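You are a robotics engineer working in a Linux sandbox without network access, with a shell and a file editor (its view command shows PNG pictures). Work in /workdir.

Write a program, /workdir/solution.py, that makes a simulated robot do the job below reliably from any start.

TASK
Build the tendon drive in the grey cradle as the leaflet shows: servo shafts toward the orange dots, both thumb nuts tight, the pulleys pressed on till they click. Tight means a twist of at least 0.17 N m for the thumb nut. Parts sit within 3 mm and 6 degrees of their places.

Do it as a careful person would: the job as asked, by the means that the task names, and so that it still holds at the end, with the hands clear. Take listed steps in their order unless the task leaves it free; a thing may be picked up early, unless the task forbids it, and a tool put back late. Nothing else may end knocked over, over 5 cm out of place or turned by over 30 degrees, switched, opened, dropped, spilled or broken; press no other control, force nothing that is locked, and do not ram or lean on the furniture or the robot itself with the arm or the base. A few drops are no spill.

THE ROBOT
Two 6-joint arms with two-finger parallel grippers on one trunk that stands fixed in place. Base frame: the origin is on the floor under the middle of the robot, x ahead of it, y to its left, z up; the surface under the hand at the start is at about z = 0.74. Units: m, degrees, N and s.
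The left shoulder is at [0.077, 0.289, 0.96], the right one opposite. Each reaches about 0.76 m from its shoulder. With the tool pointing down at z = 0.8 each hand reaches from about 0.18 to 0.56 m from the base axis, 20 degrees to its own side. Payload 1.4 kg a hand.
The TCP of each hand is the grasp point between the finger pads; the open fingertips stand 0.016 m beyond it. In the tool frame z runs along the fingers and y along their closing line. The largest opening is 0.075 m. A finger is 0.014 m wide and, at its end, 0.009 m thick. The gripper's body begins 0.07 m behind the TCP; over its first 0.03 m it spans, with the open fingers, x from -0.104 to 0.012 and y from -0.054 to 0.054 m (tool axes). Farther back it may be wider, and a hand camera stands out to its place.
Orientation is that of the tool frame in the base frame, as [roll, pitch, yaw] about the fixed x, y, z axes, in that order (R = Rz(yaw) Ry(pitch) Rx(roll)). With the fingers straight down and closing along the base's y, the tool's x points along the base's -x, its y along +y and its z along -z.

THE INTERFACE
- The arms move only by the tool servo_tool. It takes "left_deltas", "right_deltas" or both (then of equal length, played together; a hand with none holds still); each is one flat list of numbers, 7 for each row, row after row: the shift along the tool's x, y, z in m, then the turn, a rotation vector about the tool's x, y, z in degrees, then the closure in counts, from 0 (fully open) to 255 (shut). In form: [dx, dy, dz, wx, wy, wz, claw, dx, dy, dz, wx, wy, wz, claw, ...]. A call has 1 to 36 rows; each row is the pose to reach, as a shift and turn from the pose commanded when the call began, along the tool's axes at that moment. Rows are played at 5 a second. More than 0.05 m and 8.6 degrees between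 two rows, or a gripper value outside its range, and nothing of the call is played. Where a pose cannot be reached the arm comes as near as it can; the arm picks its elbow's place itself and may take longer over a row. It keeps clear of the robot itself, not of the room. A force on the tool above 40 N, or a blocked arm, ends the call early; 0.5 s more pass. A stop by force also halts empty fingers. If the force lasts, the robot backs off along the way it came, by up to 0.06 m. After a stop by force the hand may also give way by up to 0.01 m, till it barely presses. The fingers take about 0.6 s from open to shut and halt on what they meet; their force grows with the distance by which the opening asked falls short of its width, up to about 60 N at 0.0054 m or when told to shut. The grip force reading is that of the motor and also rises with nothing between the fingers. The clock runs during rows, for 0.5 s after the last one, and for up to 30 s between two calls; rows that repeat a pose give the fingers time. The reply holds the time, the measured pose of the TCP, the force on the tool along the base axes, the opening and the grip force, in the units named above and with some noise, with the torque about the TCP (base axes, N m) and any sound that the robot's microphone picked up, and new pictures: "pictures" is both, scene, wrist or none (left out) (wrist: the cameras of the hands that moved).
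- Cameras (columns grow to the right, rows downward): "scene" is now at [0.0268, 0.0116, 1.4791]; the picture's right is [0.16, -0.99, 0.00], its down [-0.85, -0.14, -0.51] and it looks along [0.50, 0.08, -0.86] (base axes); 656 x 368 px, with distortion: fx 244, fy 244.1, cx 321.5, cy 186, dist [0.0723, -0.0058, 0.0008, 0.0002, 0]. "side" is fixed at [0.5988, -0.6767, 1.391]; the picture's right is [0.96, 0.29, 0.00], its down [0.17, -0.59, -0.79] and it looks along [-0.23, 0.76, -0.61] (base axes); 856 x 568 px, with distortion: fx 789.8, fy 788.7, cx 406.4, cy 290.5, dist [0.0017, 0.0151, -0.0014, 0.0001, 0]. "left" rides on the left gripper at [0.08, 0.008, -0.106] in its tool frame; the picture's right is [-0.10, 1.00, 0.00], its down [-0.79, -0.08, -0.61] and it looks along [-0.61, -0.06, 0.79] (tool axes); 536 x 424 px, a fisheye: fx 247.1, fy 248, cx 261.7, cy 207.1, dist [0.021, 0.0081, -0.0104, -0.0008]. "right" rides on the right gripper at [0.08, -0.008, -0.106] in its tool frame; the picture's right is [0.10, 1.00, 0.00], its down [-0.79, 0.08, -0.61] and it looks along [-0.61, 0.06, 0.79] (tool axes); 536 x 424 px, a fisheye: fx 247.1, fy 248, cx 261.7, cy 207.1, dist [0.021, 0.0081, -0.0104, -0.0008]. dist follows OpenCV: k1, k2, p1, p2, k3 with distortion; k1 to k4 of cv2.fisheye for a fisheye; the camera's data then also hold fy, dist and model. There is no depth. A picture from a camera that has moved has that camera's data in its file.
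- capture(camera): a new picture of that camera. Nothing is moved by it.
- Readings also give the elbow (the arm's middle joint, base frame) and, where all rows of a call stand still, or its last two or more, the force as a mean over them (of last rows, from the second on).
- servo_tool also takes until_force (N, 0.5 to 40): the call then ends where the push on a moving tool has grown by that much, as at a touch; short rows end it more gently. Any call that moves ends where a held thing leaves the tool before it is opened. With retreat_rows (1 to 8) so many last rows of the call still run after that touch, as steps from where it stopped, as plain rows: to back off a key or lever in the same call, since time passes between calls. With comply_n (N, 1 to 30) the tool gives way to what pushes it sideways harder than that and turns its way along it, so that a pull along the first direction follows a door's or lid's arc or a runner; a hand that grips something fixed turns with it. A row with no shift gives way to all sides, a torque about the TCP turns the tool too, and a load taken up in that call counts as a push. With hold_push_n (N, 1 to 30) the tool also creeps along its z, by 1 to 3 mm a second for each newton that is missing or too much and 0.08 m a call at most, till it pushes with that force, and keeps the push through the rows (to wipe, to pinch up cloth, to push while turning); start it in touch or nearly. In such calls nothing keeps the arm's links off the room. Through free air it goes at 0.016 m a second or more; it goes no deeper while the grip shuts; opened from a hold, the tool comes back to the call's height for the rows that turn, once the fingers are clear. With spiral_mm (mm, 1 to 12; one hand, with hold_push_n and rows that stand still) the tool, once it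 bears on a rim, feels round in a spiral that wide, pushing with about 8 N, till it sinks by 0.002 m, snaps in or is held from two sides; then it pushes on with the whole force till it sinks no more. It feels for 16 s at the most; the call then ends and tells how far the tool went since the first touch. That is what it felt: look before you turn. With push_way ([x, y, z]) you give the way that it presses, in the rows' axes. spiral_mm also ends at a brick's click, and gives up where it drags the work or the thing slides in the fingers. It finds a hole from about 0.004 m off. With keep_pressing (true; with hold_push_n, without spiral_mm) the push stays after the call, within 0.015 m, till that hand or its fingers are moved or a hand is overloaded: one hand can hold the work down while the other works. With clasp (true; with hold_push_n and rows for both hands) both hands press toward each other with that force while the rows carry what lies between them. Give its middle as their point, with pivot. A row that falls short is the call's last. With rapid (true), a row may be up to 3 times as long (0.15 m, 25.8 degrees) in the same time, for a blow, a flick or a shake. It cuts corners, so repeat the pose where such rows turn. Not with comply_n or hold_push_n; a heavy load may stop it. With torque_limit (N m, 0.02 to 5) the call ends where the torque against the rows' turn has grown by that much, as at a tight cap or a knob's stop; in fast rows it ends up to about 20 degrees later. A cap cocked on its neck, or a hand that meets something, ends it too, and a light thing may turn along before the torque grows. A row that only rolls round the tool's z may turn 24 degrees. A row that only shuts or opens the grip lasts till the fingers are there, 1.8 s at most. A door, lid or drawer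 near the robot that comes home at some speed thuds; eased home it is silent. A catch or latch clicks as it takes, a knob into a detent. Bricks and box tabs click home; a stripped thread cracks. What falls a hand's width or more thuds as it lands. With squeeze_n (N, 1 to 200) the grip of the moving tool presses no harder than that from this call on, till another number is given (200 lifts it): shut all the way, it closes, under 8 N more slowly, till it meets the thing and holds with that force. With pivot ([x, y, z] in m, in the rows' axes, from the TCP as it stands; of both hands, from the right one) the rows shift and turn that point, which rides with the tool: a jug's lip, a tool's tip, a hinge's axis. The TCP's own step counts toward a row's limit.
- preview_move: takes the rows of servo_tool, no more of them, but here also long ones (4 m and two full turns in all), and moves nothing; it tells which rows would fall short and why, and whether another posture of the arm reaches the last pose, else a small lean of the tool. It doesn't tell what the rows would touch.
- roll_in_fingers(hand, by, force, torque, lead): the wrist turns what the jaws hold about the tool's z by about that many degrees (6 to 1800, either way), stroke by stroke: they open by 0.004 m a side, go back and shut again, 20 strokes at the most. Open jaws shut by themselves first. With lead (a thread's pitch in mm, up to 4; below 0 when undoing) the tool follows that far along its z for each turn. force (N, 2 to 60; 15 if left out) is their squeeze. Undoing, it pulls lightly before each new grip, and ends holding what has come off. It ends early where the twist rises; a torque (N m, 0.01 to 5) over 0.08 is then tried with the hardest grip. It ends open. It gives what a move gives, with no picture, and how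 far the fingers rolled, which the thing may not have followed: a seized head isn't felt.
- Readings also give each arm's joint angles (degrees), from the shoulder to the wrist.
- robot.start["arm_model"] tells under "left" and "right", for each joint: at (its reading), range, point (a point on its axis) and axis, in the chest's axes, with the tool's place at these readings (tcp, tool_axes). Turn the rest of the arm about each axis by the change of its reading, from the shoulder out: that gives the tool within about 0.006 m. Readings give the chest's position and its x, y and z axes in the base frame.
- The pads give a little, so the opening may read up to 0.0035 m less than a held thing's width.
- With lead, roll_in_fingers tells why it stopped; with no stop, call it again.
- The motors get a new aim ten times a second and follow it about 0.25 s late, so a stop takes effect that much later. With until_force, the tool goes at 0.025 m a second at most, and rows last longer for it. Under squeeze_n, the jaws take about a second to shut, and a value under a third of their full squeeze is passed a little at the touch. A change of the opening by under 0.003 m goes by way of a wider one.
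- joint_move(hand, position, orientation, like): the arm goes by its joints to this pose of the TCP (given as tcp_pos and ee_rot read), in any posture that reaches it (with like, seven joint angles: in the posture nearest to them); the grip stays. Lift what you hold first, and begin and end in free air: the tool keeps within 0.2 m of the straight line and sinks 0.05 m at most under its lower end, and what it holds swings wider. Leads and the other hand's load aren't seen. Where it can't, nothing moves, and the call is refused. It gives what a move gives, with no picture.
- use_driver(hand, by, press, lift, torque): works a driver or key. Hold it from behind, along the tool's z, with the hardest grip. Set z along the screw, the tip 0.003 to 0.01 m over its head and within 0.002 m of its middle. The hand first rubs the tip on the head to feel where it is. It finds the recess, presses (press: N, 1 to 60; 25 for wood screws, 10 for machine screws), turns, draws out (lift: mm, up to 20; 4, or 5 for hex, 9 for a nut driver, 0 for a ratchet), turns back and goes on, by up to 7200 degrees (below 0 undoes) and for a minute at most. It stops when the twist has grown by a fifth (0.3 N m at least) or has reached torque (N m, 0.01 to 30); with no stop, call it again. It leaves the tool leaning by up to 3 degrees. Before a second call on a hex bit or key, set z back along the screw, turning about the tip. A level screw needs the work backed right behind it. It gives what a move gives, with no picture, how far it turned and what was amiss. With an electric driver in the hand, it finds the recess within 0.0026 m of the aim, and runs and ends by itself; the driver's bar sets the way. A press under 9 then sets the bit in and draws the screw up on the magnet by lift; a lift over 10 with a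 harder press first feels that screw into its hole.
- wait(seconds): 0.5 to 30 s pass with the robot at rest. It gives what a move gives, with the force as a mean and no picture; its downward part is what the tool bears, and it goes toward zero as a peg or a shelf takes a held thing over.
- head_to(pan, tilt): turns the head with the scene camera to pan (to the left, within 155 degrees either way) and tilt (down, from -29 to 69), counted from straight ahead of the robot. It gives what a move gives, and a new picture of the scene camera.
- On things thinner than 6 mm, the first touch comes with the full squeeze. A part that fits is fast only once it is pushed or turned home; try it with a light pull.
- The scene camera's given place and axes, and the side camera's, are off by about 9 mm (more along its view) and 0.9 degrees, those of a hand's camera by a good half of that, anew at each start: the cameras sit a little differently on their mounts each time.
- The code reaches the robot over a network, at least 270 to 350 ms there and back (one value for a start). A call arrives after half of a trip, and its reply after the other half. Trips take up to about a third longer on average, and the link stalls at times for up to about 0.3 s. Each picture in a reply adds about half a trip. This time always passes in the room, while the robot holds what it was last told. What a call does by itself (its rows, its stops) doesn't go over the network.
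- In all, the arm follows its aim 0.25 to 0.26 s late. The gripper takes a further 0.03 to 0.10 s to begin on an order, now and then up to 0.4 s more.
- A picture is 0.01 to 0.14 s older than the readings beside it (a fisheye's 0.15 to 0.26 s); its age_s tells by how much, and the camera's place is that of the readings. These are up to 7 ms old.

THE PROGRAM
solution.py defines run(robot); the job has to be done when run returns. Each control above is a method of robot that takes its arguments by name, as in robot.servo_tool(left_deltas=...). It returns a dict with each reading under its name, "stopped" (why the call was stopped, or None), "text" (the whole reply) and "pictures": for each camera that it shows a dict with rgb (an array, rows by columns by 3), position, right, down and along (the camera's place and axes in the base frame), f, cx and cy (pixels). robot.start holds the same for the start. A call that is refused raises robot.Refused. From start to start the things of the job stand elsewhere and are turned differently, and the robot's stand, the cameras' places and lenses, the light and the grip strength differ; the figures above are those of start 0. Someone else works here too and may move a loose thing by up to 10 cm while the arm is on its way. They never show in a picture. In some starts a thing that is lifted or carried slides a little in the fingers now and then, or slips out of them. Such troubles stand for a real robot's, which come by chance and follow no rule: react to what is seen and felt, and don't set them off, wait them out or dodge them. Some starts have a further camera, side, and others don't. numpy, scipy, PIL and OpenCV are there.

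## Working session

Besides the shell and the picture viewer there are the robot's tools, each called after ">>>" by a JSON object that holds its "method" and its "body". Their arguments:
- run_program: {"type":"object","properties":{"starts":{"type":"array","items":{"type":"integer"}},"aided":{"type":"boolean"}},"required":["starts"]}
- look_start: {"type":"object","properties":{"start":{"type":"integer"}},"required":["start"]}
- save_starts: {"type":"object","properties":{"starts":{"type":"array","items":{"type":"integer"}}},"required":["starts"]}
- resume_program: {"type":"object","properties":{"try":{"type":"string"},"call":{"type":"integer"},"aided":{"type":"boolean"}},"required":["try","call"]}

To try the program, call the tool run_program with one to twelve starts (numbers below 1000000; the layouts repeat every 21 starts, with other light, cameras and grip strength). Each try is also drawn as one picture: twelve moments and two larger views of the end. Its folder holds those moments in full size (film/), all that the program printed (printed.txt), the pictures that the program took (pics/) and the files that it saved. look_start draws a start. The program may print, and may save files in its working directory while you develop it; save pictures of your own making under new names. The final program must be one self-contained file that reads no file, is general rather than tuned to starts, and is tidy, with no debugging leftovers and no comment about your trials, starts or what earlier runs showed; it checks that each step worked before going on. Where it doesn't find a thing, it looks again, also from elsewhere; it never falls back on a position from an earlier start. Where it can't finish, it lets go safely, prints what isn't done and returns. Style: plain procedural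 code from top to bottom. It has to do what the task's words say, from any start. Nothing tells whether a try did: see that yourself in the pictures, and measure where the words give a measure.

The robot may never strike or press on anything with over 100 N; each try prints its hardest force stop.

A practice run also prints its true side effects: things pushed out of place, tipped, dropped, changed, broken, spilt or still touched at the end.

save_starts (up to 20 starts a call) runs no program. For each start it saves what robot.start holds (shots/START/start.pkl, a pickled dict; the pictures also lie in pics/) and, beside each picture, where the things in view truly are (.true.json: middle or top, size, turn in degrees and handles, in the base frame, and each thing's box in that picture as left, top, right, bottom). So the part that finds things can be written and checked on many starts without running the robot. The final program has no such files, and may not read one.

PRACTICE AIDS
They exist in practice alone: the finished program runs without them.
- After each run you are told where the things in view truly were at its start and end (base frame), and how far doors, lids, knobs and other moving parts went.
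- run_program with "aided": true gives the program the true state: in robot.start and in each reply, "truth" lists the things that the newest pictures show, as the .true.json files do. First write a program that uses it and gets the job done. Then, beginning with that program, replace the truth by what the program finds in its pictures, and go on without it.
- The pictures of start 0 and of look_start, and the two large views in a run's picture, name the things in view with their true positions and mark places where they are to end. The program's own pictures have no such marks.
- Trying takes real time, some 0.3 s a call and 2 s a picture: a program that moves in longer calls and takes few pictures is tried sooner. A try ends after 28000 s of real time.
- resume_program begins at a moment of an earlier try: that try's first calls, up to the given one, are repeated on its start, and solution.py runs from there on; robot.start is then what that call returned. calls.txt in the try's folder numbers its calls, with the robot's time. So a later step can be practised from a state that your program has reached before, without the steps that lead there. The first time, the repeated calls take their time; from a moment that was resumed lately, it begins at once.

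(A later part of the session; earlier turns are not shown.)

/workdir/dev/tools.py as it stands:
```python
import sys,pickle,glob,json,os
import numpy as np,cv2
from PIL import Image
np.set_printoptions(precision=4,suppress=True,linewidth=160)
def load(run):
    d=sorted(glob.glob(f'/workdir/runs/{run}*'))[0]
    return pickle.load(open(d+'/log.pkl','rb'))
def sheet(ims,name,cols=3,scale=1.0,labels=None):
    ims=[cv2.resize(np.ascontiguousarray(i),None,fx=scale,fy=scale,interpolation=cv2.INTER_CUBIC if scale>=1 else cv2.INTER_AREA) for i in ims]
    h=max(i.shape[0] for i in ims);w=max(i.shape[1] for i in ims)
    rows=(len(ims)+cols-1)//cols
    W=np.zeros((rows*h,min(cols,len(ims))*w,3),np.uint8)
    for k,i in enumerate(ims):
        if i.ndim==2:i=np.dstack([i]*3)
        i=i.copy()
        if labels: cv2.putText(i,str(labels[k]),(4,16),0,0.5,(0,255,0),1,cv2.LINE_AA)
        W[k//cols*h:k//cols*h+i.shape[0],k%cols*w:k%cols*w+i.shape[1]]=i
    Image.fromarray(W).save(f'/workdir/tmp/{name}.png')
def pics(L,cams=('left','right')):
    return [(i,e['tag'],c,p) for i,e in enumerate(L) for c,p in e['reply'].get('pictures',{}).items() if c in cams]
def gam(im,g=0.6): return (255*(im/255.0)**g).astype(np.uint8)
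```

```bash
cd /workdir && cat dev/src/8_run.py; cat dev/sv.py
```

```text
# ---------------------------------------------------------------- the job

def move_next(job, kind):
    """Takes one part of a kind to its place, or a step toward it."""
    if job["begun"]:
        go_on_with(job, job["begun"])
        return
    things = seek(job, kind)
    move = plan_move(job, [thing for thing in things if any(thing["fall"]) or thing.get("perched")][:1] or things)
    for _ in range(2):
        tell(move)  # dev
        arm = move["arm"]
        move = plan_move(job, [inspect(job, move)])
        if move["arm"] is arm:
            break
    tell(move)  # dev
    thing = move["thing"]
    if move["cost"] > LAST_RESORT and kind == "plate" and not job["drawn"] and kind not in job["drops"]:
        draw_nearer(job, thing)
        return
    if np.isinf(move["cost"]) and kind in SMALL:  # at the end of the reach it is seen at a slant, and may be nearer than it seems
        thing["pose"] = frame((shoulder_of(arm["hand"]) - thing["pose"][:3, 3]) * [0.02, 0.02, 0]) @ thing["pose"]
        move = plan_move(job, [thing])
        tell(move)  # dev
    if np.isinf(move["cost"]):
        raise Setback(f"the {kind} is out of the hands' reach")
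    fetch(job, move)
    checkpoint(job, move, "held")  # dev
    if move["place"] is None:
        set_down(job, move["arm"], move["goal"])
    else:
        install(job, move)


def recover(job, arm):
    """Frees a hand after a setback. A part that it still holds goes back to where it came from."""
    load = arm["load"]
    if load and gap_of(arm) > 0.01:
        job["begun"] = None
        rise(arm, 0.03)
        set_down(job, arm, load["origin"])
    else:
        if load:
            job["drops"][load["kind"]], job["in vain"][load["kind"]] = load_of(arm)["pose"], []
        arm["load"] = None
        let_go(arm, max(0.035, gap_of(arm) + 0.01) if gap_of(arm) < 0.06 else 0.075)
        show("setback", look(arm), [], [])  # dev


def attempt(job, step, *arguments):
    """Does a step; after a setback, frees the hands. Tells whether the step worked."""
    try:
        step(job, *arguments)
        return True
    except (Setback, job["robot"].Refused) as setback:
        print(setback)
        note("SETBACK", setback)  # dev
    for _, arm in itertools.product(range(3), job["arms"]):
        try:
            if not arm["parked"]:
                recover(job, arm)
                park(arm)
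        except (Setback, job["robot"].Refused) as setback:
            print(setback)
            note("SETBACK", setback)  # dev
    return False


def build(job):
    """Fits the parts in the leaflet's order; it stops at a kind of part that fails time after time."""
    for kind in PLACES:
        worked = []
        while missing(job, kind) and len(worked) < 30 and worked[-7:] != [False] * 7:
            checkpoint(job, None, kind)  # dev
            worked.append(attempt(job, move_next, kind))
        if missing(job, kind):
            break
    attempt(job, make_way)
    checkpoint(job, None, "end")  # dev


def run(robot):
    job = {"robot": robot, "arms": [new_arm(robot, hand) for hand in SIDE], "built": [], "loose": [],
           "ground": np.zeros(GRID.shape[:2], np.float32), "drops": {}, "drawn": False, "begun": None, "in vain": {kind: [] for kind in PLACES}}
    if attempt(job, calibrate) or attempt(job, calibrate):
        build(job)
    undone = [f"{len(missing(job, kind))} x {kind}" for kind in PLACES if missing(job, kind)]
    print("Not done: " + ", ".join(undone) if undone else "The tendon drive is built.")
import sys;sys.path.insert(0,'/workdir/dev')
from tools import *
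os.system("rm -f /workdir/tmp/a.png")
# sv.py run crop(x,y,w,h or -) scale cols names...
run,crop,scale,cols=sys.argv[1:5];ims=[];lab=[]
for n in sys.argv[5:]:
    r=run
    if ':' in n: r,n=n.split(':')
    f=sorted(glob.glob(f'/workdir/runs/{r}/v{n}*.jpg')+glob.glob(f'/workdir/runs/{r}/{n}*.png'))[0];im=np.array(Image.open(f).convert('RGB'))
    if crop!='-': x,y,w,h=map(int,crop.split(','));im=im[y:y+h,x:x+w]
    ims.append(im);lab.append(os.path.basename(f))
sheet(ims,'a',int(cols),float(scale),lab)
```

```bash
cd /workdir && python3 dev/sv.py 039_start194 300,250,480,400 1 3 190 192 199 221 227 392 394 613 618
```

```text
(no output)
```

View /workdir/tmp/a.png

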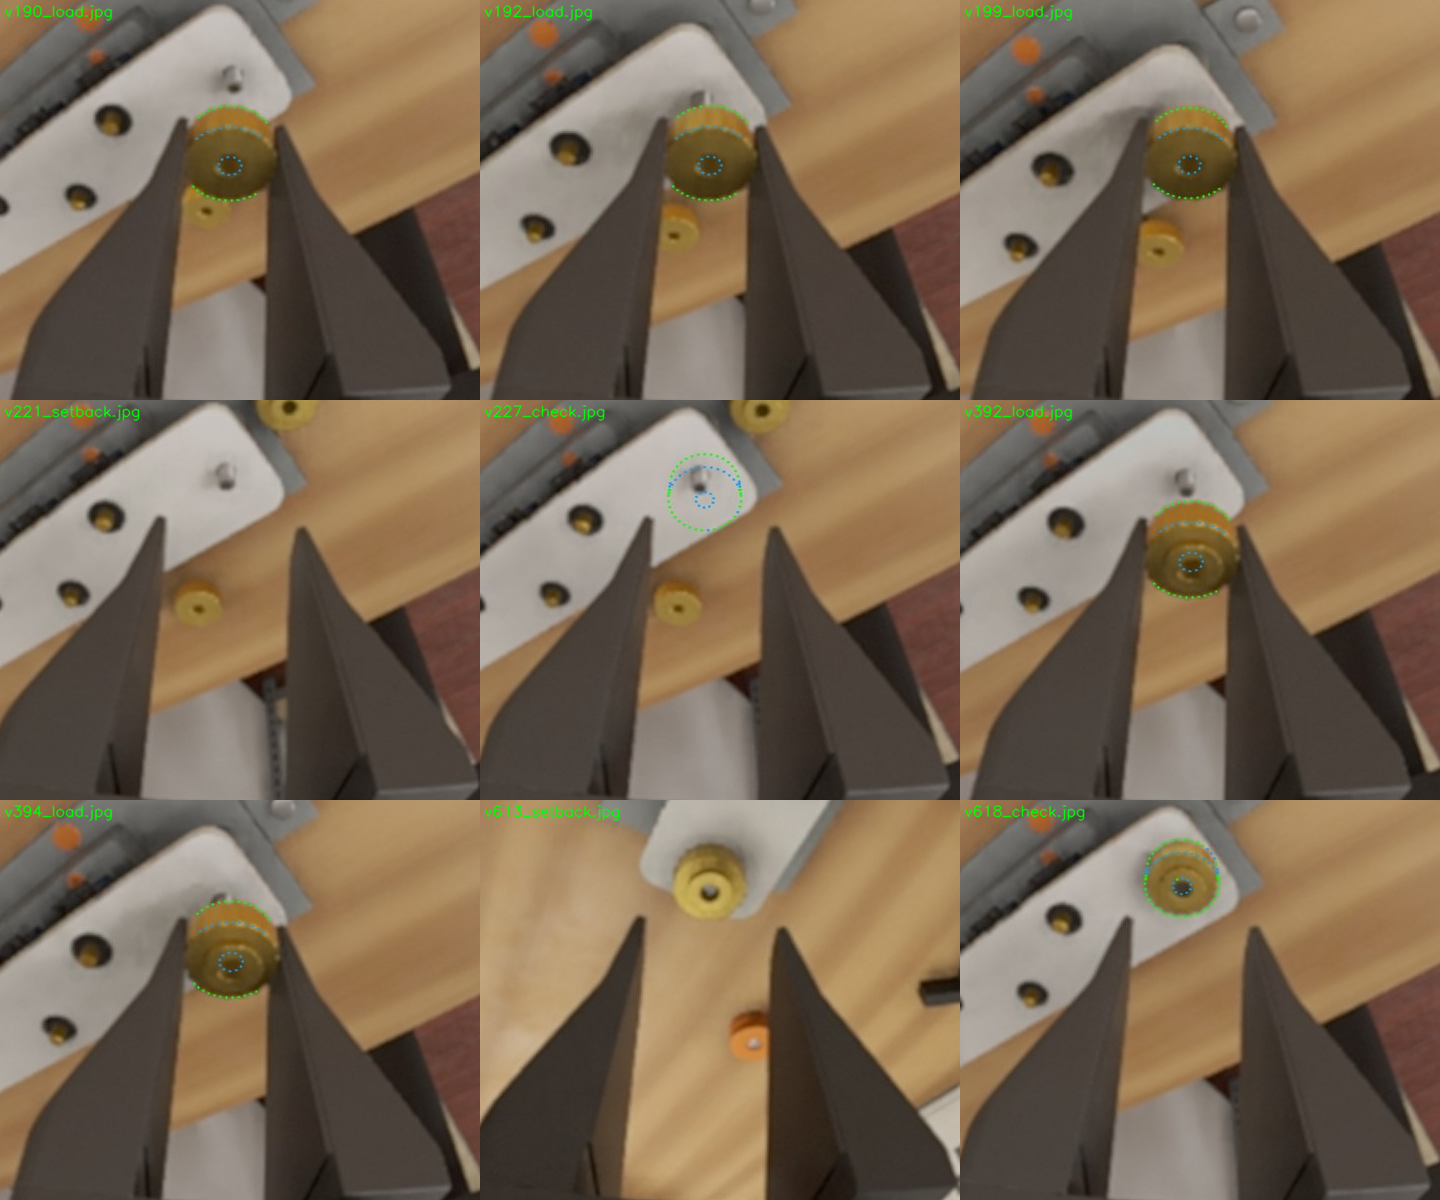

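```bash
cd /workdir && cat dev/src/6_survey.py
```

```text
# ---------------------------------------------------------------- getting one's bearings

OFFSET_SPREAD = np.array([1.0, 1.5, 1.5, 2.0, 1.5, 3.5])
GAZES = ((0, 56), (20, 50), (-20, 62), (0, 42))  # the head's pan and tilt
SURE, DOUBTFUL = 0.55, 0.4  # the share of its edges that a thing must show to be taken for real: anywhere, and where it is expected


def head_view(job, pan, tilt):
    """A picture from the head with both arms out of its way; once the cradle's place is known, the camera's is set by it."""
    make_way(job)
    view = view_of(job["robot"].head_to(pan=pan, tilt=tilt)["pictures"]["scene"])
    if job["built"]:
        cradle = job["built"][0]
        view["pose"] = cradle["pose"] @ inv(job["first guess"]) @ view["pose"]
        seen = locate(view, cradle, job["built"], 0.03, 3)
        view["pose"] = cradle["pose"] @ inv(seen["pose"]) @ view["pose"]
    return view


def ground_in(view, known):
    """The heights of what bounds the bare table: pale boards and walls are tall, other things low, the floor nothing."""
    paint = pixels_at(view["paint"], project(view, GRID))
    rough = cv2.morphologyEx(((paint != WOOD) & ~covered(view, known, GRID)).astype(np.uint8), cv2.MORPH_CLOSE, np.ones((5, 5), np.uint8))
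    rough = cv2.morphologyEx(rough, cv2.MORPH_OPEN, np.ones((21, 21), np.uint8)) > 0
    floor = np.cumsum(~rough, 0) == 0
    pale = rough & (cv2.blur((rough & np.isin(paint, (WHITE, GREY))).astype(np.float32), (21, 21)) > 0.25)
    tall = np.minimum(3.5 * STEP * np.cumsum(pale, 0), 0.4) * pale
    return cv2.dilate(np.maximum(tall, np.where(floor, 1e-5, 0.04) * rough).astype(np.float32), np.ones((3, 5), np.uint8))


def solve_offsets(job, sights):
    """The joints' offsets and the cradle's place that agree best with how the hand cameras saw the cradle."""
    def cradle_at(guess):
        return frame([*guess[:2], TABLE], yawed(guess[2]))

    def misses(guess):
        rows = [guess[3:] / np.tile(OFFSET_SPREAD, 2), (guess[:3] - first) / [0.02, 0.02, 2]]
        for number, joints, seen in sights:
            arm = job["arms"][number]
            miss = inv(cradle_at(guess)) @ pose_at(arm["hand"], joints + guess[3:].reshape(2, 6)[number]) @ arm["mount"] @ seen
            rows += [miss[:3, 3] / 0.0008, np.degrees(rotvec(miss)) / 0.25]
        return np.concatenate(rows)

    first = np.array([*job["first guess"][:2, 3], yaw_of(job["first guess"])])
    best = least_squares(misses, [*first, *np.zeros(12)], x_scale=[0.01, 0.01] + [1] * 13, loss="soft_l1", f_scale=2)
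    job["built"][0]["pose"] = cradle_at(best.x)
    for arm, offsets in zip(job["arms"], best.x[3:].reshape(2, 6)):
        arm["offsets"] = offsets
    note("  solved", mm(best.x[:2]), np.round(best.x[2:], 1), "worst", np.round(np.abs(best.fun[15:]).max(), 1))  # dev


def calibrate(job):
    """Finds the cradle, and lets each hand look at it from three sides."""
    job["built"] = []
    for gaze in GAZES:
        found = find(head_view(job, *gaze), "cradle", [], 1)
        if found and found[0]["share"] > 0.45:
            break
    else:
        raise Setback("the cradle was not found")
    job["built"], job["first guess"], sights = found, found[0]["pose"], []
    for number, arm in enumerate(job["arms"]):
        given, views = arm["mount"], []
        for share in (0.5, 0.0, 1.0, 0.25, 0.75):
            poses = viewpoints(job, arm, job["built"][0]["pose"][:3, 3] + 0.02 * UP, 0.11)
            if not poses or sum(sight[0] == number for sight in sights) == 3:
                break
            travel(arm, poses[round(share * (len(poses) - 1))])
            views.append(look(arm))
            arm["mount"] = find_mount(given, views)
            view = dict(views[-1], pose=tool_of(arm) @ arm["mount"])
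            seen = locate(view, job["built"][0], [], 0.07, 12, (20, 20, 20, 5, 5, 8))
            seen = fit([view], seen, [], seen["pose"], (20, 20, 20, 5, 5, 8))
            note(arm["hand"], "cradle", round(seen["share"], 2), mm(seen["pose"][:3, 3] - job["built"][0]["pose"][:3, 3]))  # dev
            show("cradle", view, [seen])  # dev
            if seen["share"] > SURE:
                sights.append((number, joints_for(arm["hand"], read_pose(arm["reply"], arm["hand"])), inv(view["pose"]) @ seen["pose"]))
                solve_offsets(job, sights)
        park(arm)
    job["arms"] = [arm for number, arm in enumerate(job["arms"]) if sum(sight[0] == number for sight in sights) > 1]
    if not job["arms"]:
        raise Setback("the hand cameras did not find the cradle")


def missing(job, kind):
    """The places for this kind of part that are still empty, by their numbers."""
    taken = [thing["place"] for thing in job["built"] if thing["kind"] == kind]
    return {number: place for number, place in enumerate(PLACES[kind]) if number not in taken}


def loose_of(job, kind):
    return [thing for thing in job["loose"] if thing["kind"] == kind]


def bare_table(job, kind):
    """Where a part may lie: on the table around the cradle and within reach, but not where a hand has looked for it in vain."""
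    bare = ((job["ground"] == 0) | (kind == "plate")) & (np.linalg.norm(GRID - job["built"][0]["pose"][:3, 3], axis=-1) < 0.48)
    bare &= np.any([np.linalg.norm(GRID - shoulder_of(hand), axis=-1) < 0.77 for hand in SIDE], axis=0)
    for point in job["in vain"][kind]:
        bare &= np.linalg.norm((GRID - point)[..., :2], axis=-1) > 0.015
    return bare


def survey(job, gaze):
    """Finds the loose parts in a picture from the head, and gives that. What a hand has measured stays if the head agrees."""
    view, loose = head_view(job, *gaze), [thing for thing in loose_of(job, "rest") if thing.get("bare")]
    for kind in ("plate", "servo", "pulley", "nut"):
        for thing in find(view, kind, job["built"] + loose, len(missing(job, kind)), bare_table(job, kind)) if missing(job, kind) else ():
            same = [old for old in loose_of(job, kind) if old.get("measured") and np.linalg.norm((middle_of(old) - middle_of(thing))[:2]) < 0.016]
            if same or thing["share"] > SURE:
                loose.append((same + [thing])[0])
        if kind == "plate" and not any(thing["kind"] == "rest" for thing in loose):
            loose += [thing_at("rest", raised(thing["pose"], -REST_HEIGHT)) for thing in loose]
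        if kind == "plate" and gaze == GAZES[0]:
            job["ground"] = ground_in(view, job["built"] + loose)
    job["loose"] = loose
    note("survey", [(thing["kind"][:2], *mm(middle_of(thing)[:2], 0), round(thing.get("share", 0), 2)) for thing in loose])  # dev
    show("survey", view, job["built"] + loose)  # dev
    return view


def sweep(job, kind, point):
    """Looks for a part around a point with a hand's camera."""
    arm = min(job["arms"], key=lambda arm: np.linalg.norm(shoulder_of(arm["hand"]) - point))
    view = look_at(job, point, arm, frame(turn=tool_turn(0, 0)))
    others, near = job["built"] + job["loose"], np.linalg.norm(GRID - point, axis=-1) < 0.15
    for pose in likely_places(view, kind, others, 2, bare_table(job, kind) & near) if view else ():
        found = identify(view, thing_at(kind, pose), others, job["drops"].get(kind))
        note("  sweep", mm(point[:2], 0), round(found["share"], 2), mm(middle_of(found)[:2], 0), found["fall"])  # dev
        show("sweep", view, [found], others)  # dev
        if found["share"] > SURE:
            job["loose"].append(dict(found, measured=True))
            return


def stray_in(views, kind, known, relief, point):
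    """The point in space, near a given one, where pictures show most of a kind's paint that the known things don't account for."""
    (paints, half, *_), near = LOOKS[kind], np.linalg.norm((GRID - point)[..., :2], axis=-1) < 0.15
    heights, amounts = np.arange(0.005, 0.065, 0.006), []
    for height in heights:
        points, strange = GRID[near] + height * UP, np.zeros(near.shape, np.float32)
        for view in views:
            spots, eye = project(view, points), view["pose"][:3, 3]
            paint, expected = pixels_at(view["paint"], spots), cast(known, eye, points - eye)[1] // 2
            strange[near] += np.isin(paint, paints) & (paint != expected) & (pixels_at(view["clear"], spots) > 0)
        amounts.append(cv2.GaussianBlur(strange ** 2 * (pixels_at(relief, cells_of(GRID)) < height), (0, 0), max(half) / STEP / 2))
    level, *cell = np.unravel_index(np.argmax(amounts), np.shape(amounts))
    return GRID[tuple(cell)] + heights[level] * UP


def soundness(thing, relief):
    """The share of a thing's edges that were met, less the share of it that would lie inside other things."""
    points = points_of(thing)
    return thing["share"] - (points[:, 2] - TABLE + 0.004 < pixels_at(relief, cells_of(points))).mean()


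def find_perched(views, kind, others, relief, point):
    """Fits a part that lies anyhow, on or against other things, to pictures from several sides."""
    tips = [(pitch, roll, 0) for pitch in (-15, 0, 15) for roll in (-35, 0, 35)] if kind == "plate" else [
        yawed(way) @ [0, tip, 0] for tip in range(0, 181, 30)
        for way in np.linspace(0, 360, 1 + int(11 * np.sin(np.radians(tip))) * (kind == "servo"), endpoint=False)]
    point, tries = stray_in(views, kind, others, relief, point), []
    for tip in tips:
        thing = thing_at(kind, frame(turn=rot(np.radians(tip))))
        thing["pose"] = frame(point - middle_of(thing)) @ thing["pose"]
        thing["pose"] = search(views[0], thing, others, *((0.04, range(0, 360, 8)) if kind == "plate" else (0.015, range(0, 360, 20))), 3.0)
        tries.append(fit(views, thing, others, frame(middle_of(thing)), ANYHOW, (12, 8, 5, 3)))
    tries = sorted(tries, key=lambda thing: soundness(thing, relief))[-6:]
    found = max((fit(views, thing, others, frame(middle_of(thing)), ANYHOW, WIDE_RADII) for thing in tries), key=lambda thing: soundness(thing, relief))
    return levelled(dict(found, fall=max([UPRIGHT] + FALLS[kind], key=lambda fall: lying(kind, fall)[2, :3] @ found["pose"][2, :3])))


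def rummage(job, kind, point):
    """Looks from three sides for a part that has not come to lie flat near a point. Gives it in a list, if it is there."""
    poses, arm = max(((viewpoints(job, arm, point, 0.12), arm) for arm in job["arms"]), key=lambda choice: len(choice[0]))
    if len(poses) < 3:
        return []
    make_way(job, arm)
    arm["opening"], others, views = 0.06, job["built"] + job["loose"], []
    for pose in poses[len(poses) // 2], poses[0], poses[-1]:
        travel(arm, pose)
        views.append(look_at_work(job, arm))
    found = find_perched(views, kind, others, relief_of(job["ground"], others), point)
    note("  rummage", round(found["share"], 2), mm(middle_of(found), 0), found["fall"], round(np.degrees(np.arccos(found["pose"][2, 2]))), found.get("perched"), truth_miss(arm, found))  # dev
    show("rummage", views[-1], [found], others)  # dev
    return [found] if found["share"] > 0.45 else []


def seek(job, kind):
    """The loose parts of a kind. While some are not accounted for, the head looks from other angles, and then
    the hands look where one was dropped, where the head saw something like one, and all round the cradle."""
    for gaze in GAZES:
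        view = survey(job, gaze)
        if len(loose_of(job, kind)) == len(missing(job, kind)):
            return loose_of(job, kind)
    if kind in job["drops"]:
        job["loose"] += rummage(job, kind, np.array([*job["drops"][kind][:2, 3], TABLE + 0.02]))
    points = [np.array([*job["drops"][kind][:2, 3], TABLE])] if kind in job["drops"] else []
    points += [pose[:3, 3] for pose in likely_places(view, kind, job["built"] + job["loose"], 2, bare_table(job, kind))]
    points += [carry(job["built"][0]["pose"], [x, y, 0]) for x in (0.08, -0.08, 0.22) for y in (0, 0.2, -0.2)]
    for point in points:
        if len(loose_of(job, kind)) < len(missing(job, kind)):
            sweep(job, kind, point)
    if not loose_of(job, kind):
        job["in vain"][kind] = []
        raise Setback(f"no {kind} was found")
    return loose_of(job, kind)
```

```bash
cd /workdir && cat dev/src/2_shapes.py dev/src/3_vision.py
```

```text
# ---------------------------------------------------------------- the things' shapes

WOOD, GREY, ORANGE, WHITE, BLACK, BRASS, STEEL = range(7)
TINTS = np.array([[[165, 120, 70], [165, 120, 70]], [[50, 53, 53], [113, 118, 116]], [[95, 35, 8], [205, 105, 42]],
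                  [[120, 115, 100], [220, 220, 212]], [[28, 26, 23], [42, 42, 41]], [[110, 65, 12], [200, 175, 75]],
                  [[130, 130, 128], [190, 190, 188]]], float)  # for each paint: upright faces, level faces


def box(x, y, z, paint=BLACK, holes=(), corner=0.0):
    """A box between the given bounds; edges are left out within `corner` of its upright edges."""
    return {"lo": np.array([min(x), min(y), z[0]]) / 1e3, "hi": np.array([max(x), max(y), z[1]]) / 1e3,
            "round": False, "paint": paint, "holes": holes, "corner": corner / 1e3}


def rod(x, y, radius, z, paint=BLACK, holes=()):
    return dict(box((x - radius, x + radius), (y - radius, y + radius), z, paint, holes), round=True)


POCKETS = ((1, -38), (-1, 0), (1, 38))  # for each pocket: the end that has the dots, and its place along the cradle
STUDS = (-85, 85)
SHAPES = {
    "cradle": [box((-45.7, 45.7), (-99.6, 99.6), (1.1, 6.1), GREY),
               box((-30.9, 30.9), (-59.7, 59.7), (6.1, 23.8), GREY, [box((-20.8, 20.8), (y - 10.7, y + 10.7), (6, 40)) for _, y in POCKETS], 3),
               *[box((-20.8, 20.8), (y - 10.7, y + 10.7), (6, 6.5)) for _, y in POCKETS],
               *[box((-11.7, 11.7), (99.6 * end, 121.8 * end), (0.8, 4.2), GREY) for end in (-1, 1)],
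               *[rod(0, y, 7.7, (6.1, 42), GREY) for y in STUDS], *[rod(0, y, 2.2, (42, 59.3), STEEL) for y in STUDS],
               *[rod(38.4 * end, y, 5.6, (6.1, 6.4), ORANGE) for end, y in POCKETS],
               *[rod(26.3 * end, y, 3.05, (23.8, 24.1), ORANGE) for end, y in POCKETS]],
    "servo": [box((-19.5, 19.5), (-9.7, 9.7), (1.2, 37.2)), box((-27, 27), (-9.1, 9.1), (27.8, 29.7)),
              rod(10, 0, 5.8, (37.2, 43)), rod(10, 0, 2.4, (43, 49.4), BRASS)],
    "plate": [box((-23.4, 23.4), (-98.3, 98.3), (0.5, 5), WHITE,
                  [rod(10 * end, y, 7, (-1, 9)) for end, y in POCKETS] + [rod(0, y, 2.95, (-1, 9)) for y in STUDS], 7)],
    "rest": [box((-29.7, 29.7), (57.6 * end, 66.5 * end), (1.1, 14.2)) for end in (-1, 1)],
    "nut": [rod(0, 0, radius, z, BRASS, [rod(0, 0, 3, (-1, 20))]) for radius, z in ((12.2, (3.3, 13.3)), (7, (0, 3.3)))],
    "pulley": [rod(0, 0, 14.05, (1.4, 14.05), ORANGE), rod(0, 0, 2.9, (13.9, 14.1), STEEL)],
}
ROUND, SMALL = ("nut", "pulley"), ("nut", "pulley", "servo")
REST_HEIGHT = 0.0145
PLACES = {  # where the parts belong, in the cradle's frame and in the leaflet's order
    "servo": [frame([0, y / 1e3, 0.006], yawed(90 - 90 * end)) for end, y in POCKETS],
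    "plate": [frame([0, 0, 0.0428])],
    "nut": [frame([0, y / 1e3, 0.0475]) for y in STUDS],
    "pulley": [frame([0.01 * end, y / 1e3, 0.049]) for end, y in POCKETS]}


UPRIGHT, ON_EDGE, UPSIDE_DOWN = (0, 0, 0), (0, 90, 0), (0, 180, 0)  # how a part can lie, as rotation vectors
FALLS = {"servo": [(0, 75, 0), (0, -75, 0), (90, 0, 0), (-90, 0, 0), (0, -156, 0)], "plate": [],
         "nut": [ON_EDGE, UPSIDE_DOWN], "pulley": [ON_EDGE, UPSIDE_DOWN]}


def thing_at(kind, pose, fall=UPRIGHT):
    return {"kind": kind, "pose": pose, "fall": fall}


def without(things, thing):
    return [other for other in things if other is not thing]


def span(shape, eye, rays):
    """Where the rays enter and leave a shape, and the axes of the faces that they cross there."""
    a, b = (shape["lo"] - eye) / rays, (shape["hi"] - eye) / rays
    near, far = np.minimum(a, b), np.maximum(a, b)
    if shape["round"]:
        off = eye[:2] - (shape["lo"][:2] + shape["hi"][:2]) / 2
        flat, toward = (rays[:, :2] ** 2).sum(1), rays[:, :2] @ off
        square = toward ** 2 - flat * (off @ off - (shape["hi"][0] - shape["lo"][0]) ** 2 / 4)
        root = np.sqrt(np.maximum(square, 0))
        near[:, :2] = ((-toward - root) / flat)[:, None]
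        far[:, :2] = np.where(square > 0, (root - toward) / flat, -1.0)[:, None]
    return near.max(1), far.min(1), near.argmax(1), far.argmin(1)


BOUNDS = {kind: {"lo": np.min([shape["lo"] for shape in shapes], 0), "hi": np.max([shape["hi"] for shape in shapes], 0), "round": False}
          for kind, shapes in SHAPES.items()}


def middle_of(thing):
    bounds = BOUNDS[thing["kind"]]
    return carry(thing["pose"], (bounds["lo"] + bounds["hi"]) / 2)


def points_of(thing):
    return carry(thing["pose"], outline(SHAPES[thing["kind"]], np.ones(3), 0.004)[0])


def lying(kind, fall):
    """The pose of a part that has fallen over and rests at the origin."""
    thing = thing_at(kind, frame(turn=rot(np.radians(fall))))
    return frame(-np.array([*middle_of(thing)[:2], points_of(thing)[:, 2].min()]) * any(fall)) @ thing["pose"]


def cast(things, eye, rays):
    """The depth and the tint's number of what each ray meets first; the table lies behind all."""
    depth, tint = np.full(len(rays), 9.0), np.full(len(rays), 2 * WOOD)
    for thing in things:
        pose = thing["pose"]
        origin, ways = (eye - pose[:3, 3]) @ pose[:3, :3], rays @ pose[:3, :3] + 1e-12
        enter, leave, _, _ = span(BOUNDS[thing["kind"]], origin, ways)
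        some = np.flatnonzero((enter < leave) & (leave > 0))
        for shape in SHAPES[thing["kind"]] if len(some) else ():
            enter, leave, axis, _ = span(shape, origin, ways[some])
            for hole in shape["holes"]:
                begin, end, _, wall = span(hole, origin, ways[some])
                through = (begin <= enter) & (enter < end)
                enter, axis = np.where(through, end, enter), np.where(through, wall, axis)
            hit = (enter < leave) & (enter > 0) & (enter < depth[some])
            depth[some[hit]], tint[some[hit]] = enter[hit], 2 * shape["paint"] + (axis[hit] == np.abs(pose[2, :3]).argmax())
    return depth, tint


def outline(shapes, eye, step):
    """Points on the shapes' edges and on their outlines as seen from eye, with the edges' directions."""
    points, ways, lines = [], [], []
    for solid in shapes:
        for shape in (solid, *solid["holes"]):
            lo, hi = shape["lo"], shape["hi"]
            levels = max(lo[2], solid["lo"][2]), min(hi[2], solid["hi"][2])
            if shape["round"]:
                middle, radius = (lo + hi) / 2, (hi[0] - lo[0]) / 2
                angles = np.linspace(0, 2 * np.pi, max(10, int(2 * np.pi * radius / step)), endpoint=False)
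                for z in levels if levels[1] - levels[0] > 0.0006 else levels[1:]:
                    points.append(np.column_stack([middle[0] + radius * np.cos(angles), middle[1] + radius * np.sin(angles), 0 * angles + z]))
                    ways.append(np.column_stack([-np.sin(angles), np.cos(angles), 0 * angles]))
                off = eye[:2] - middle[:2]
                spread = np.arccos(min(1.0, radius / (np.linalg.norm(off) + 1e-9)))
                posts = [middle[:2] + radius * np.array([np.cos(a), np.sin(a)]) for a in np.arctan2(off[1], off[0]) + np.array([-spread, spread])]
            else:
                posts = [(lo[0], lo[1]), (hi[0], lo[1]), (hi[0], hi[1]), (lo[0], hi[1])]
                lines += [((*posts[k - 1], z), (*posts[k], z), shape["corner"] + 0.0005) for z in levels for k in range(4)]
            if shape is solid and shape["corner"] < 0.001:
                lines += [((*post, levels[0]), (*post, levels[1]), 0.0003) for post in posts]
    for begin, end, margin in lines:
        way = np.subtract(end, begin)
        length = np.linalg.norm(way)
        count = int((length - 2 * margin) / step)
        if count > 0:
            points.append(begin + (margin + (np.arange(count)[:, None] + 0.5) / count * (length - 2 * margin)) * way / length)
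            ways.append(np.tile(way / length, (count, 1)))
    return np.vstack(points), np.vstack(ways)


# ---------------------------------------------------------------- pictures

FINGER_OUTLINE = np.array([[8.7, 20.8, -49.8], [8.2, 15.2, -35], [8.2, 9, -20.1], [7.5, 6.6, -12.2], [7.8, 4, 1.7], [7.6, 2, 13.7], [6, 1, 16],
                           [5.2, -0.1, 15.4], [-3.7, -0.2, 14.9], [-15.3, -0.5, 0.7], [-31.6, 0.4, -18.7], [-48.4, 1.6, -36.5]]) / 1e3


def contrast_table():
    """For each pair of tints, the mix of red, green and blue that rises by one from the first to the second and heeds shade
    little. A fourth number lets any change of colour count at the top of brass, which mirrors what is over it."""
    tints = TINTS.reshape(-1, 3)
    table = np.zeros((len(tints), len(tints), 4))
    for (a, one), (b, other) in itertools.product(enumerate(tints), repeat=2):
        if np.linalg.norm(other - one) > 50:
            mix = np.linalg.solve(300 * np.eye(3) + 0.06 * (np.outer(one, one) + np.outer(other, other)), other - one)
            table[a, b] = *mix / (mix @ (other - one)), 0.007 * (2 * BRASS + 1 in (a, b))
    return table


CONTRAST = contrast_table()


def view_of(picture):
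    """A picture with its colours balanced on the wood of the table, each pixel's paint, the lens and the camera's pose."""
    rgb = picture["rgb"].astype(np.float32)
    red, green, blue = rgb.transpose(2, 0, 1)
    wood = (red > 1.15 * green) & (red < 1.75 * green) & (green > 1.2 * blue) & (red > 70)
    if wood.sum() > 500:
        rgb *= TINTS[WOOD, 1] / np.median(rgb[wood], 0)
    red, green, blue = cv2.GaussianBlur(rgb, (0, 0), 0.7).transpose(2, 0, 1)
    total = red + green + blue + 15
    warm, ruddy = (red - blue) / total, (red + blue - 2 * green) / total
    paint = np.select([(warm > 0.3) & (ruddy > np.interp(total, (230, 370), (0.09, 0.0))),
                       (warm > 0.07) & (ruddy < -0.08) | (warm > 0.34) & (total > 100) & (total < 300),
                       total < 190, (warm < 0.13) & (total > 500), warm < 0.13], [ORANGE, BRASS, BLACK, WHITE, GREY], WOOD)
    clear = np.zeros(paint.shape, np.uint8)
    clear[4:-4, 4:-4] = 1
    if picture["model"] == "fisheye":
        rows, columns = np.indices(paint.shape)
        clear[np.hypot(columns - picture["cx"], rows - picture["cy"]) > 1.04 * picture["f"]] = 0
    axes = Rotation.from_matrix(np.column_stack([picture["right"], picture["down"], picture["along"]])).as_matrix()
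    return {"rgb": rgb, "paint": paint.astype(np.uint8), "clear": clear, "pose": frame(picture["position"], axes),
            "lens": {key: picture[key] for key in ("f", "fy", "cx", "cy", "dist", "model")}}


def project(view, points):
    """The pixels of points."""
    lens, k = view["lens"], view["lens"]["dist"]
    x, y, z = np.moveaxis((points - view["pose"][:3, 3]) @ view["pose"][:3, :3], -1, 0)
    if lens["model"] == "fisheye":
        off = np.hypot(x, y) + 1e-12
        angle = np.arctan2(off, z)
        square = np.minimum(angle * angle, 1.7)
        scale = angle * (1 + square * (k[0] + square * (k[1] + square * (k[2] + square * k[3])))) / off
        u, v = x * scale, y * scale
    else:
        x, y = x / np.maximum(z, 0.01), y / np.maximum(z, 0.01)
        square = np.minimum(x * x + y * y, 4.0)
        scale = 1 + square * (k[0] + square * (k[1] + square * k[4]))
        u = x * scale + 2 * k[2] * x * y + k[3] * (square + 2 * x * x)
        v = y * scale + k[2] * (square + 2 * y * y) + 2 * k[3] * x * y
    return np.stack([lens["f"] * u + lens["cx"], lens["fy"] * v + lens["cy"]], -1)


def pixels_at(image, spots):
    """What an image holds at the nearest pixels; zero outside it."""
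    column, row = np.moveaxis(np.rint(spots).astype(int), -1, 0)
    inside = (row >= 0) & (row < image.shape[0]) & (column >= 0) & (column < image.shape[1])
    return image[row * inside, column * inside] * inside


def hide_fingers(view, mount, gap):
    """Marks the pixels that the camera's own gripper covers."""
    one = np.vstack([[[9, 28, -62], [9, 27, -52]], FINGER_OUTLINE * 1e3]) / 1e3 + [0, gap / 2, 0]
    rim = project(dict(view, pose=mount), np.vstack([one, one[::-1] * [1, -1, 1]]))
    rows = view["clear"].shape[0]
    cover = cv2.fillPoly(np.zeros_like(view["clear"]), [np.rint(np.vstack([rim, [rim[-1, 0], rows], [rim[0, 0], rows]])).astype(np.int32)], 1)
    view["clear"] = view["clear"] * (1 - cv2.dilate(cover, np.ones((7, 7), np.uint8)))


# ---------------------------------------------------------------- fitting shapes to a picture

RADII, WIDE_RADII = (5, 3, 2, 2), (8, 5, 3, 2, 2)  # how many pixels away an edge is sought in each round of a fit


def edges_of(view, thing, others, pixels=3.0):
    """The edges of a thing that the camera should see: their points on the thing, normals in the picture, colour mixes and weights."""
    eye, pose, f = view["pose"][:3, 3], thing["pose"], view["lens"]["f"]
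    own_eye = carry(inv(pose), eye)
    own, ways = outline(SHAPES[thing["kind"]], own_eye, pixels * np.linalg.norm(own_eye) / f)
    keep = pixels_at(view["clear"], project(view, carry(pose, own))) > 0
    own, points, ways = own[keep], carry(pose, own[keep]), ways[keep] @ pose[:3, :3].T
    spot, reach = project(view, points), np.linalg.norm(points - eye, axis=1)
    rays = (points - eye) / reach[:, None]
    aside = np.cross(rays, ways)
    slant = np.linalg.norm(aside, axis=1)
    aside /= slant[:, None] + 1e-9
    along = project(view, points + 1e-4 * ways) - spot
    normal = along[:, ::-1] * [1, -1] / (np.linalg.norm(along, axis=1)[:, None] + 1e-12)
    normal *= np.sign(((project(view, points + 1e-4 * aside) - spot) * normal).sum(1))[:, None]
    fan = np.concatenate([rays + aside * k / f for k in (0, -0.4, 0.4, -2.5, 2.5)])
    depth, tint = (found.reshape(5, -1) for found in cast([thing] + without(others, thing), eye, fan))
    mix = CONTRAST[tint[1], tint[2]]
    weight = np.where((tint[1] == tint[3]) & (tint[2] == tint[4]), 1.0, 0.3) * np.where(tint[1] // 2 == tint[2] // 2, 0.6, 1.0)
    keep = (depth[0] > reach - 0.0006) & (slant > 0.25) & (depth[1:3].min(0) < reach + 0.004) & mix.any(1)
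    return own[keep], normal[keep], mix[keep], weight[keep]


def find_edges(view, spot, normal, mix, radius):
    """How far along its normal each edge really lies, in pixels, and how clear it is there, from 0 to 1."""
    steps = np.arange(-radius - 1.5, radius + 1.6, 0.5)
    profile = 0
    for slide in (-1.0, 0.0, 1.0):
        at = (spot + slide * normal[:, ::-1] * [1, -1])[:, None] + steps[:, None] * normal[:, None]
        profile = profile + cv2.remap(view["rgb"], at.astype(np.float32), None, cv2.INTER_LINEAR, borderMode=cv2.BORDER_REPLICATE) / 3
    change = (profile[:, 4:] + profile[:, 3:-1] - profile[:, 1:-3] - profile[:, :-4]) / 2
    rise = np.maximum(np.einsum("nkc,nc->nk", change, mix[:, :3]), np.linalg.norm(change, axis=2) * mix[:, 3:])
    left, middle, right, steps = rise[:, :-2], rise[:, 1:-1], rise[:, 2:], steps[3:-3]
    peaks = np.where((middle >= left) & (middle > right) & (middle > 0), middle, 0)
    best = np.arange(len(spot)), (np.minimum(peaks, 0.5) * np.exp(-0.8 * (steps / radius) ** 2)).argmax(1)
    between_steps = np.clip((right[best] - left[best]) / (2 * middle[best] - left[best] - right[best] + 1e-9), -1, 1)
    return steps[best[1]] + 0.25 * between_steps, np.clip(peaks[best] / 0.22, 0, 1) ** 2


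def slopes(view, points, normal, about):
    """How each edge moves along its normal in the picture as its point is shifted along and turned round the axes of a frame."""
    spot = project(view, points)
    pull = np.column_stack([((project(view, points + 1e-5 * axis) - spot) * normal).sum(1) / 1e-5 for axis in about[:3, :3].T])
    return np.hstack([pull, np.cross(carry(inv(about), points), pull)])


def fit(views, thing, others, about, spread, radii=RADII):
    """Moves a thing till its edges lie on those in the pictures. It is expected to stay within `spread` (three shifts
    in mm, three turns) along the axes of the frame `about`. Gives the thing as found, with the share of edges met."""
    stiffness = np.diag(1 / np.concatenate([np.array(spread[:3]) / 1e3, np.radians(spread[3:])]) ** 2)
    step, found, others = np.zeros(6), dict(thing, share=0.0), without(others, thing)
    for radius in radii:
        rows = []
        for view in views:
            own, normal, mix, weight = edges_of(view, found, others)
            points = carry(found["pose"], own)
            if len(points) >= 6:
                slope, sight = slopes(view, points, normal, about), (points.mean(0) - view["pose"][:3, 3]) @ about[:3, :3]
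                if thing["kind"] in SMALL:  # its size in the picture doesn't tell how far off it is
                    slope[:, :3] -= np.outer(slope[:, :3] @ sight, sight) / (sight @ sight)
                rows.append((*find_edges(view, project(view, points), normal, mix, radius), weight, slope))
        if not rows:
            return dict(thing, share=0.0)
        (off, clarity, weight, slope), change = map(np.concatenate, zip(*rows)), np.zeros(6)
        for _ in range(5):
            trust = min(2, 50 * len(rows) / weight.sum()) * weight * clarity / (1 + (3 * (off - slope @ change) / radius) ** 2)
            change = np.linalg.solve(slope.T @ (slope * trust[:, None]) + stiffness, slope.T @ (trust * off) - stiffness @ step)
        step = step + change
        found = dict(thing, pose=about @ frame(step[:3], rot(step[3:])) @ inv(about) @ thing["pose"],
                     share=(weight * clarity * (np.abs(off - slope @ change) < 1.0)).sum() / weight.sum())
    return found


def search(view, thing, others, reach, yaws, blur):
    """Slides and turns a thing about the table; gives the pose where its edges answer the picture best."""
    if blur not in view:
        view[blur] = np.gradient(cv2.GaussianBlur(view["rgb"], (0, 0), blur), axis=(1, 0))
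    step = blur * np.linalg.norm(thing["pose"][:3, 3] - view["pose"][:3, 3]) / view["lens"]["f"]
    steps = np.arange(-int(reach / step), int(reach / step) + 1) * step
    shifts = np.array([(x, y, 0) for x in steps for y in steps if np.hypot(x, y) <= reach])
    others, best = without(others, thing), (-9.0, thing["pose"])
    for yaw in yaws:
        pose = spun(thing["pose"], middle_of(thing), yaw)
        own, normal, mix, weight = edges_of(view, dict(thing, pose=pose), others, 2 * blur)
        if len(own) > 3:
            at = project(view, carry(pose, own)[:, None] + shifts).astype(np.float32)
            rise = sum(np.einsum("nkc,nc->nk", cv2.remap(slope, at, None, cv2.INTER_LINEAR), mix[:, :3] * normal[:, [k]]) for k, slope in enumerate(view[blur]))
            score = weight @ np.clip(2.5 * blur * rise, -0.1, 0.6) / weight.sum()
            if score.max() > best[0]:
                best = score.max(), frame(shifts[score.argmax()]) @ pose
    return best[1]


def find_mount(mount, views):
    """Where a hand's camera sits on its tool, from the outline of the fingers in its pictures."""
    counts = np.maximum(2, np.linalg.norm(np.diff(FINGER_OUTLINE, axis=0), axis=1) // 0.0015).astype(int)
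    ways = np.repeat(np.diff(FINGER_OUTLINE, axis=0), counts, 0)
    outer = np.repeat(FINGER_OUTLINE[:-1], counts, 0) + ways * np.concatenate([(np.arange(n) + 0.5) / n for n in counts])[:, None]
    stiffness, step = np.diag(1 / np.array([0.003, 0.003, 0.005, 0.005, 0.005, 0.005]) ** 2), np.zeros(6)
    for radius in (25, 20, 12, 8, 5, 4, 3, 2, 2):
        matrix, pull = stiffness.copy(), -stiffness @ step
        for view, side in itertools.product(views, (-1, 1)):
            view = dict(view, pose=mount @ frame(step[:3], rot(step[3:])))
            points = (outer + [0, view["gap"] / 2, 0]) * [1, side, 1]
            spot = project(view, points)
            along = project(view, points + 1e-3 * ways * [1, side, 1]) - spot
            normal = along[:, ::-1] * [-side, side] / np.linalg.norm(along, axis=1)[:, None]
            off, clarity = find_edges(view, spot, normal, np.tile(CONTRAST[2 * BLACK, 2 * WOOD], (len(spot), 1)), radius)
            slope, trust = -slopes(view, points, normal, view["pose"]), 0.3 * clarity / (1 + (3 * off / radius) ** 2)
            matrix += slope.T @ (slope * trust[:, None])
            pull += slope.T @ (trust * off)
        step = step + np.linalg.solve(matrix, pull)
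    return mount @ frame(step[:3], rot(step[3:]))


# ---------------------------------------------------------------- finding things

STEP = 0.004
GRID = np.stack(np.meshgrid(np.arange(0.16, 0.92, STEP), np.arange(-0.6, 0.64, STEP), [TABLE], indexing="ij"), -1)[:, :, 0]
LOOKS = {  # paints, half the footprint along x and y, the height at which it is taken, the height of the foot, headings to try
    "cradle": ((GREY, BLACK), (0.045, 0.1), 0.012, 0.0, 12), "plate": ((WHITE,), (0.023, 0.098), 0.019, REST_HEIGHT, 18),
    "servo": ((BLACK, GREY), (0.022, 0.014), 0.022, 0.0, 6), "nut": ((BRASS, WHITE), (0.012, 0.012), 0.009, 0.0, 1),
    "pulley": ((ORANGE,), (0.013, 0.013), 0.009, 0.0, 1)}
ON_TABLE = (25, 25, 0.05, 0.01, 0.01, 15)
ON_TABLE_NEARBY = (15, 15, 1.2, 0.01, 0.01, 10)
ANYHOW = (15, 15, 15, 12, 12, 15)


def covered(view, things, points):
    """Whether one of the things lies in the line of sight to each point."""
    rays = points.reshape(-1, 3) - view["pose"][:3, 3]
    return (cast(things, view["pose"][:3, 3], rays)[0] < 9).reshape(points.shape[:-1])


def likely_places(view, kind, known, count, bare):
    """Poses on the table where a patch of the kind's paint and size lies on bare wood."""
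    paints, half, height, foot, headings = LOOKS[kind]
    points = GRID + UP * height
    spots = project(view, points)
    clear = (pixels_at(view["clear"], spots) > 0) & ~covered(view, known, points)
    paint = pixels_at(view["paint"], spots)
    own, foreign = (np.isin(paint, paints) & clear).astype(np.float32), ((paint != WOOD) & clear).astype(np.float32)
    radius = int((np.hypot(*half) + 0.04) / STEP)
    window = np.moveaxis(np.mgrid[-radius:radius + 1, -radius:radius + 1], 0, -1) * STEP
    yaws, answers = np.arange(headings) * 180 / headings, []
    for yaw in yaws:
        beyond = (np.abs(window @ yawed(yaw)[:2, :2]) - half).max(-1)
        inside, around = (beyond < 0).astype(np.float32), ((beyond > 0.01) & (beyond < 0.03)).astype(np.float32)
        seen = cv2.filter2D(clear.astype(np.float32), -1, around) + 0.1 * around.sum()
        answers.append(cv2.filter2D(own, -1, inside / inside.sum()) - 1.2 * cv2.filter2D(foreign, -1, around) / seen)
    answer, poses = np.max(answers, 0) * bare, []
    while len(poses) < count and answer.max() > 0.15:
        cell = np.unravel_index(answer.argmax(), answer.shape)
        poses.append(frame(GRID[cell] + UP * foot, yawed(yaws[np.argmax([each[cell] for each in answers])])))
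        answer[np.linalg.norm(GRID - GRID[cell], axis=-1) < 1.3 * max(half)] = 0
    return poses


def faces_forward(view, thing):
    """Tells a thing from its half turn by the shaft, the holes or the dots; above zero if it lies as given."""
    marks, mix = {"servo": ([[10, 0, z] for z in (46, 48, 49.4)], (0.5, 0.5, -1)),
                  "plate": ([[10 * end, y, 4.5] for end, y in POCKETS], (0, 0, -1)),
                  "cradle": ([[38.4 * end, y, 6] for end, y in POCKETS] + [[26.3 * end, y, 24] for end, y in POCKETS], (1, 0, -1))}[thing["kind"]]
    spots = project(view, carry(thing["pose"], np.array([marks, np.multiply(marks, [-1, -1, 1])]) / 1e3))
    level = cv2.remap(view["rgb"], spots.astype(np.float32), None, cv2.INTER_LINEAR) @ mix
    return ((level[0] - level[1]) * pixels_at(view["clear"], spots).min(0)).mean()


def shows_underside(view, thing):
    """Above zero if a round part that lies flat shows the nut's hub, or the pulley's bore in place of its screw."""
    top = carry(thing["pose"], UP * BOUNDS[thing["kind"]]["hi"])
    angles = np.arctan2(*(view["pose"][:3, 3] - top)[1::-1]) + np.linspace(-0.7, 0.7, 9)
    rings = top + np.arange(22)[:, None, None] / 2e3 * np.stack([np.cos(angles), np.sin(angles), 0 * angles], -1)
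    red, green, blue = cv2.remap(view["rgb"], project(view, rings).astype(np.float32), None, cv2.INTER_LINEAR).mean(1).T + 1
    if thing["kind"] == "pulley":
        return 0.22 - blue[:3].mean() / red[14:20].mean()
    return max(min(green[10:k].max(), green[k + 1:].max()) / green[k] for k in range(11, 21)) - 1.02


def locate(view, thing, others, reach, turn, spread=ON_TABLE):
    """Looks for a thing within reach and turn of its pose. Gives it as found, with the share of its edges that were met."""
    size = np.linalg.norm(BOUNDS[thing["kind"]]["hi"][:2])
    pixel = np.linalg.norm(thing["pose"][:3, 3] - view["pose"][:3, 3]) / view["lens"]["f"]
    blur = 1.0 if pixel > 0.002 else 2.0 if size < 0.05 else 3.0
    steps = 0 if thing["kind"] in ROUND and abs(thing["pose"][2, 2]) > 0.9 else int(np.ceil(turn / min(12, np.degrees(3 * blur * pixel / size))))
    others = without(others, thing)
    found = dict(thing, pose=search(view, thing, others, reach, np.linspace(-turn, turn, 2 * steps + 1) * (steps > 0), blur))
    return fit([view], found, others, frame(middle_of(found)), spread, (4 * blur, 3 * blur, 2 * blur, 3, 2, 2))


def recognize(view, thing, others, reach, spread):
    """Like locate, for a thing of which it isn't known which end is which."""
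    found = locate(view, thing, others, reach, 90 if thing["kind"] == "servo" else 10, spread)
    if thing["kind"] not in ROUND and faces_forward(view, found) < 0:
        found["pose"] = found["pose"] @ frame(turn=yawed(180))
    return locate(view, found, without(others, thing), 0.0, 0, spread)


def levelled(thing):
    """The part set exactly upright on the table, or the plate on its rest, if it stands nearly so; else marked as perched."""
    pose = thing["pose"]
    foot = TABLE + REST_HEIGHT * (thing["kind"] == "plate" and pose[2, 3] > TABLE + REST_HEIGHT / 2)
    if pose[2, 2] > np.cos(np.radians(2)) and abs(pose[2, 3] - foot) < 0.007:
        return dict(thing, pose=frame([*pose[:2, 3], foot], yawed(yaw_of(pose))))
    return dict(thing, perched=True)


def identify(view, thing, others, drop):
    """Recognizes a loose part from nearby. If it doesn't look upright, or one of its kind has left the fingers
    at the pose `drop`, all ways to lie are tried."""
    kind, others = thing["kind"], without(others, thing)
    spot = frame([*middle_of(thing)[:2], TABLE], yawed(yaw_of(thing["pose"])))
    tries = [recognize(view, thing_at(kind, spot) if any(thing["fall"]) else thing, others, 0.02, ON_TABLE_NEARBY)]
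    if drop is not None or tries[0]["share"] < 0.7:
        tries += [locate(view, thing_at(kind, spot @ lying(kind, fall), fall), others, 0.035, 180) for fall in FALLS[kind]]
        tries += [recognize(view, thing_at(kind, raised(spot, height)), others, 0.025, (15, 15, 8, 5, 5, 10))
                  for height in (0, REST_HEIGHT) if kind == "plate"]
    note("    lies", [round(each["share"], 2) for each in tries], kind in ROUND and round(shows_underside(view, tries[0]), 2))  # dev
    found = max(tries, key=lambda each: each["share"] + 0.05 * (each is tries[0]))
    if kind in ROUND and found["fall"] != ON_EDGE:
        found = max(tries[::2], key=lambda each: each["share"] + (shows_underside(view, tries[0]) - 0.05) * any(each["fall"]))
    if found["fall"] == ON_EDGE:  # it shows few clear edges then, and its two faces look alike
        found["share"] += 0.12
        if drop is not None and found["pose"][:3, 2] @ drop[:3, 2] < -0.5:
            found["pose"] = spun(found["pose"], middle_of(found), 180)
    if kind == "nut" and recognize(view, thing_at("pulley", spot), others, 0.02, ON_TABLE_NEARBY)["share"] > found["share"] + 0.1:
        found["share"] = 0.0
    return found if any(found["fall"]) else levelled(found)


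def find(view, kind, known, count, bare=1.0):
    """The things of a kind that the head's picture shows on the bare table besides the known ones, the clearest first."""
    found = [recognize(view, thing_at(kind, pose), known, 0.016, ON_TABLE) for pose in likely_places(view, kind, known, count + 2, bare)]
    kept = []
    for thing in sorted(found, key=lambda thing: -thing["share"]):
        if all(apart(thing["pose"], other["pose"])[0] > 0.018 for other in kept):
            kept.append(thing)
    return kept[:count]
```

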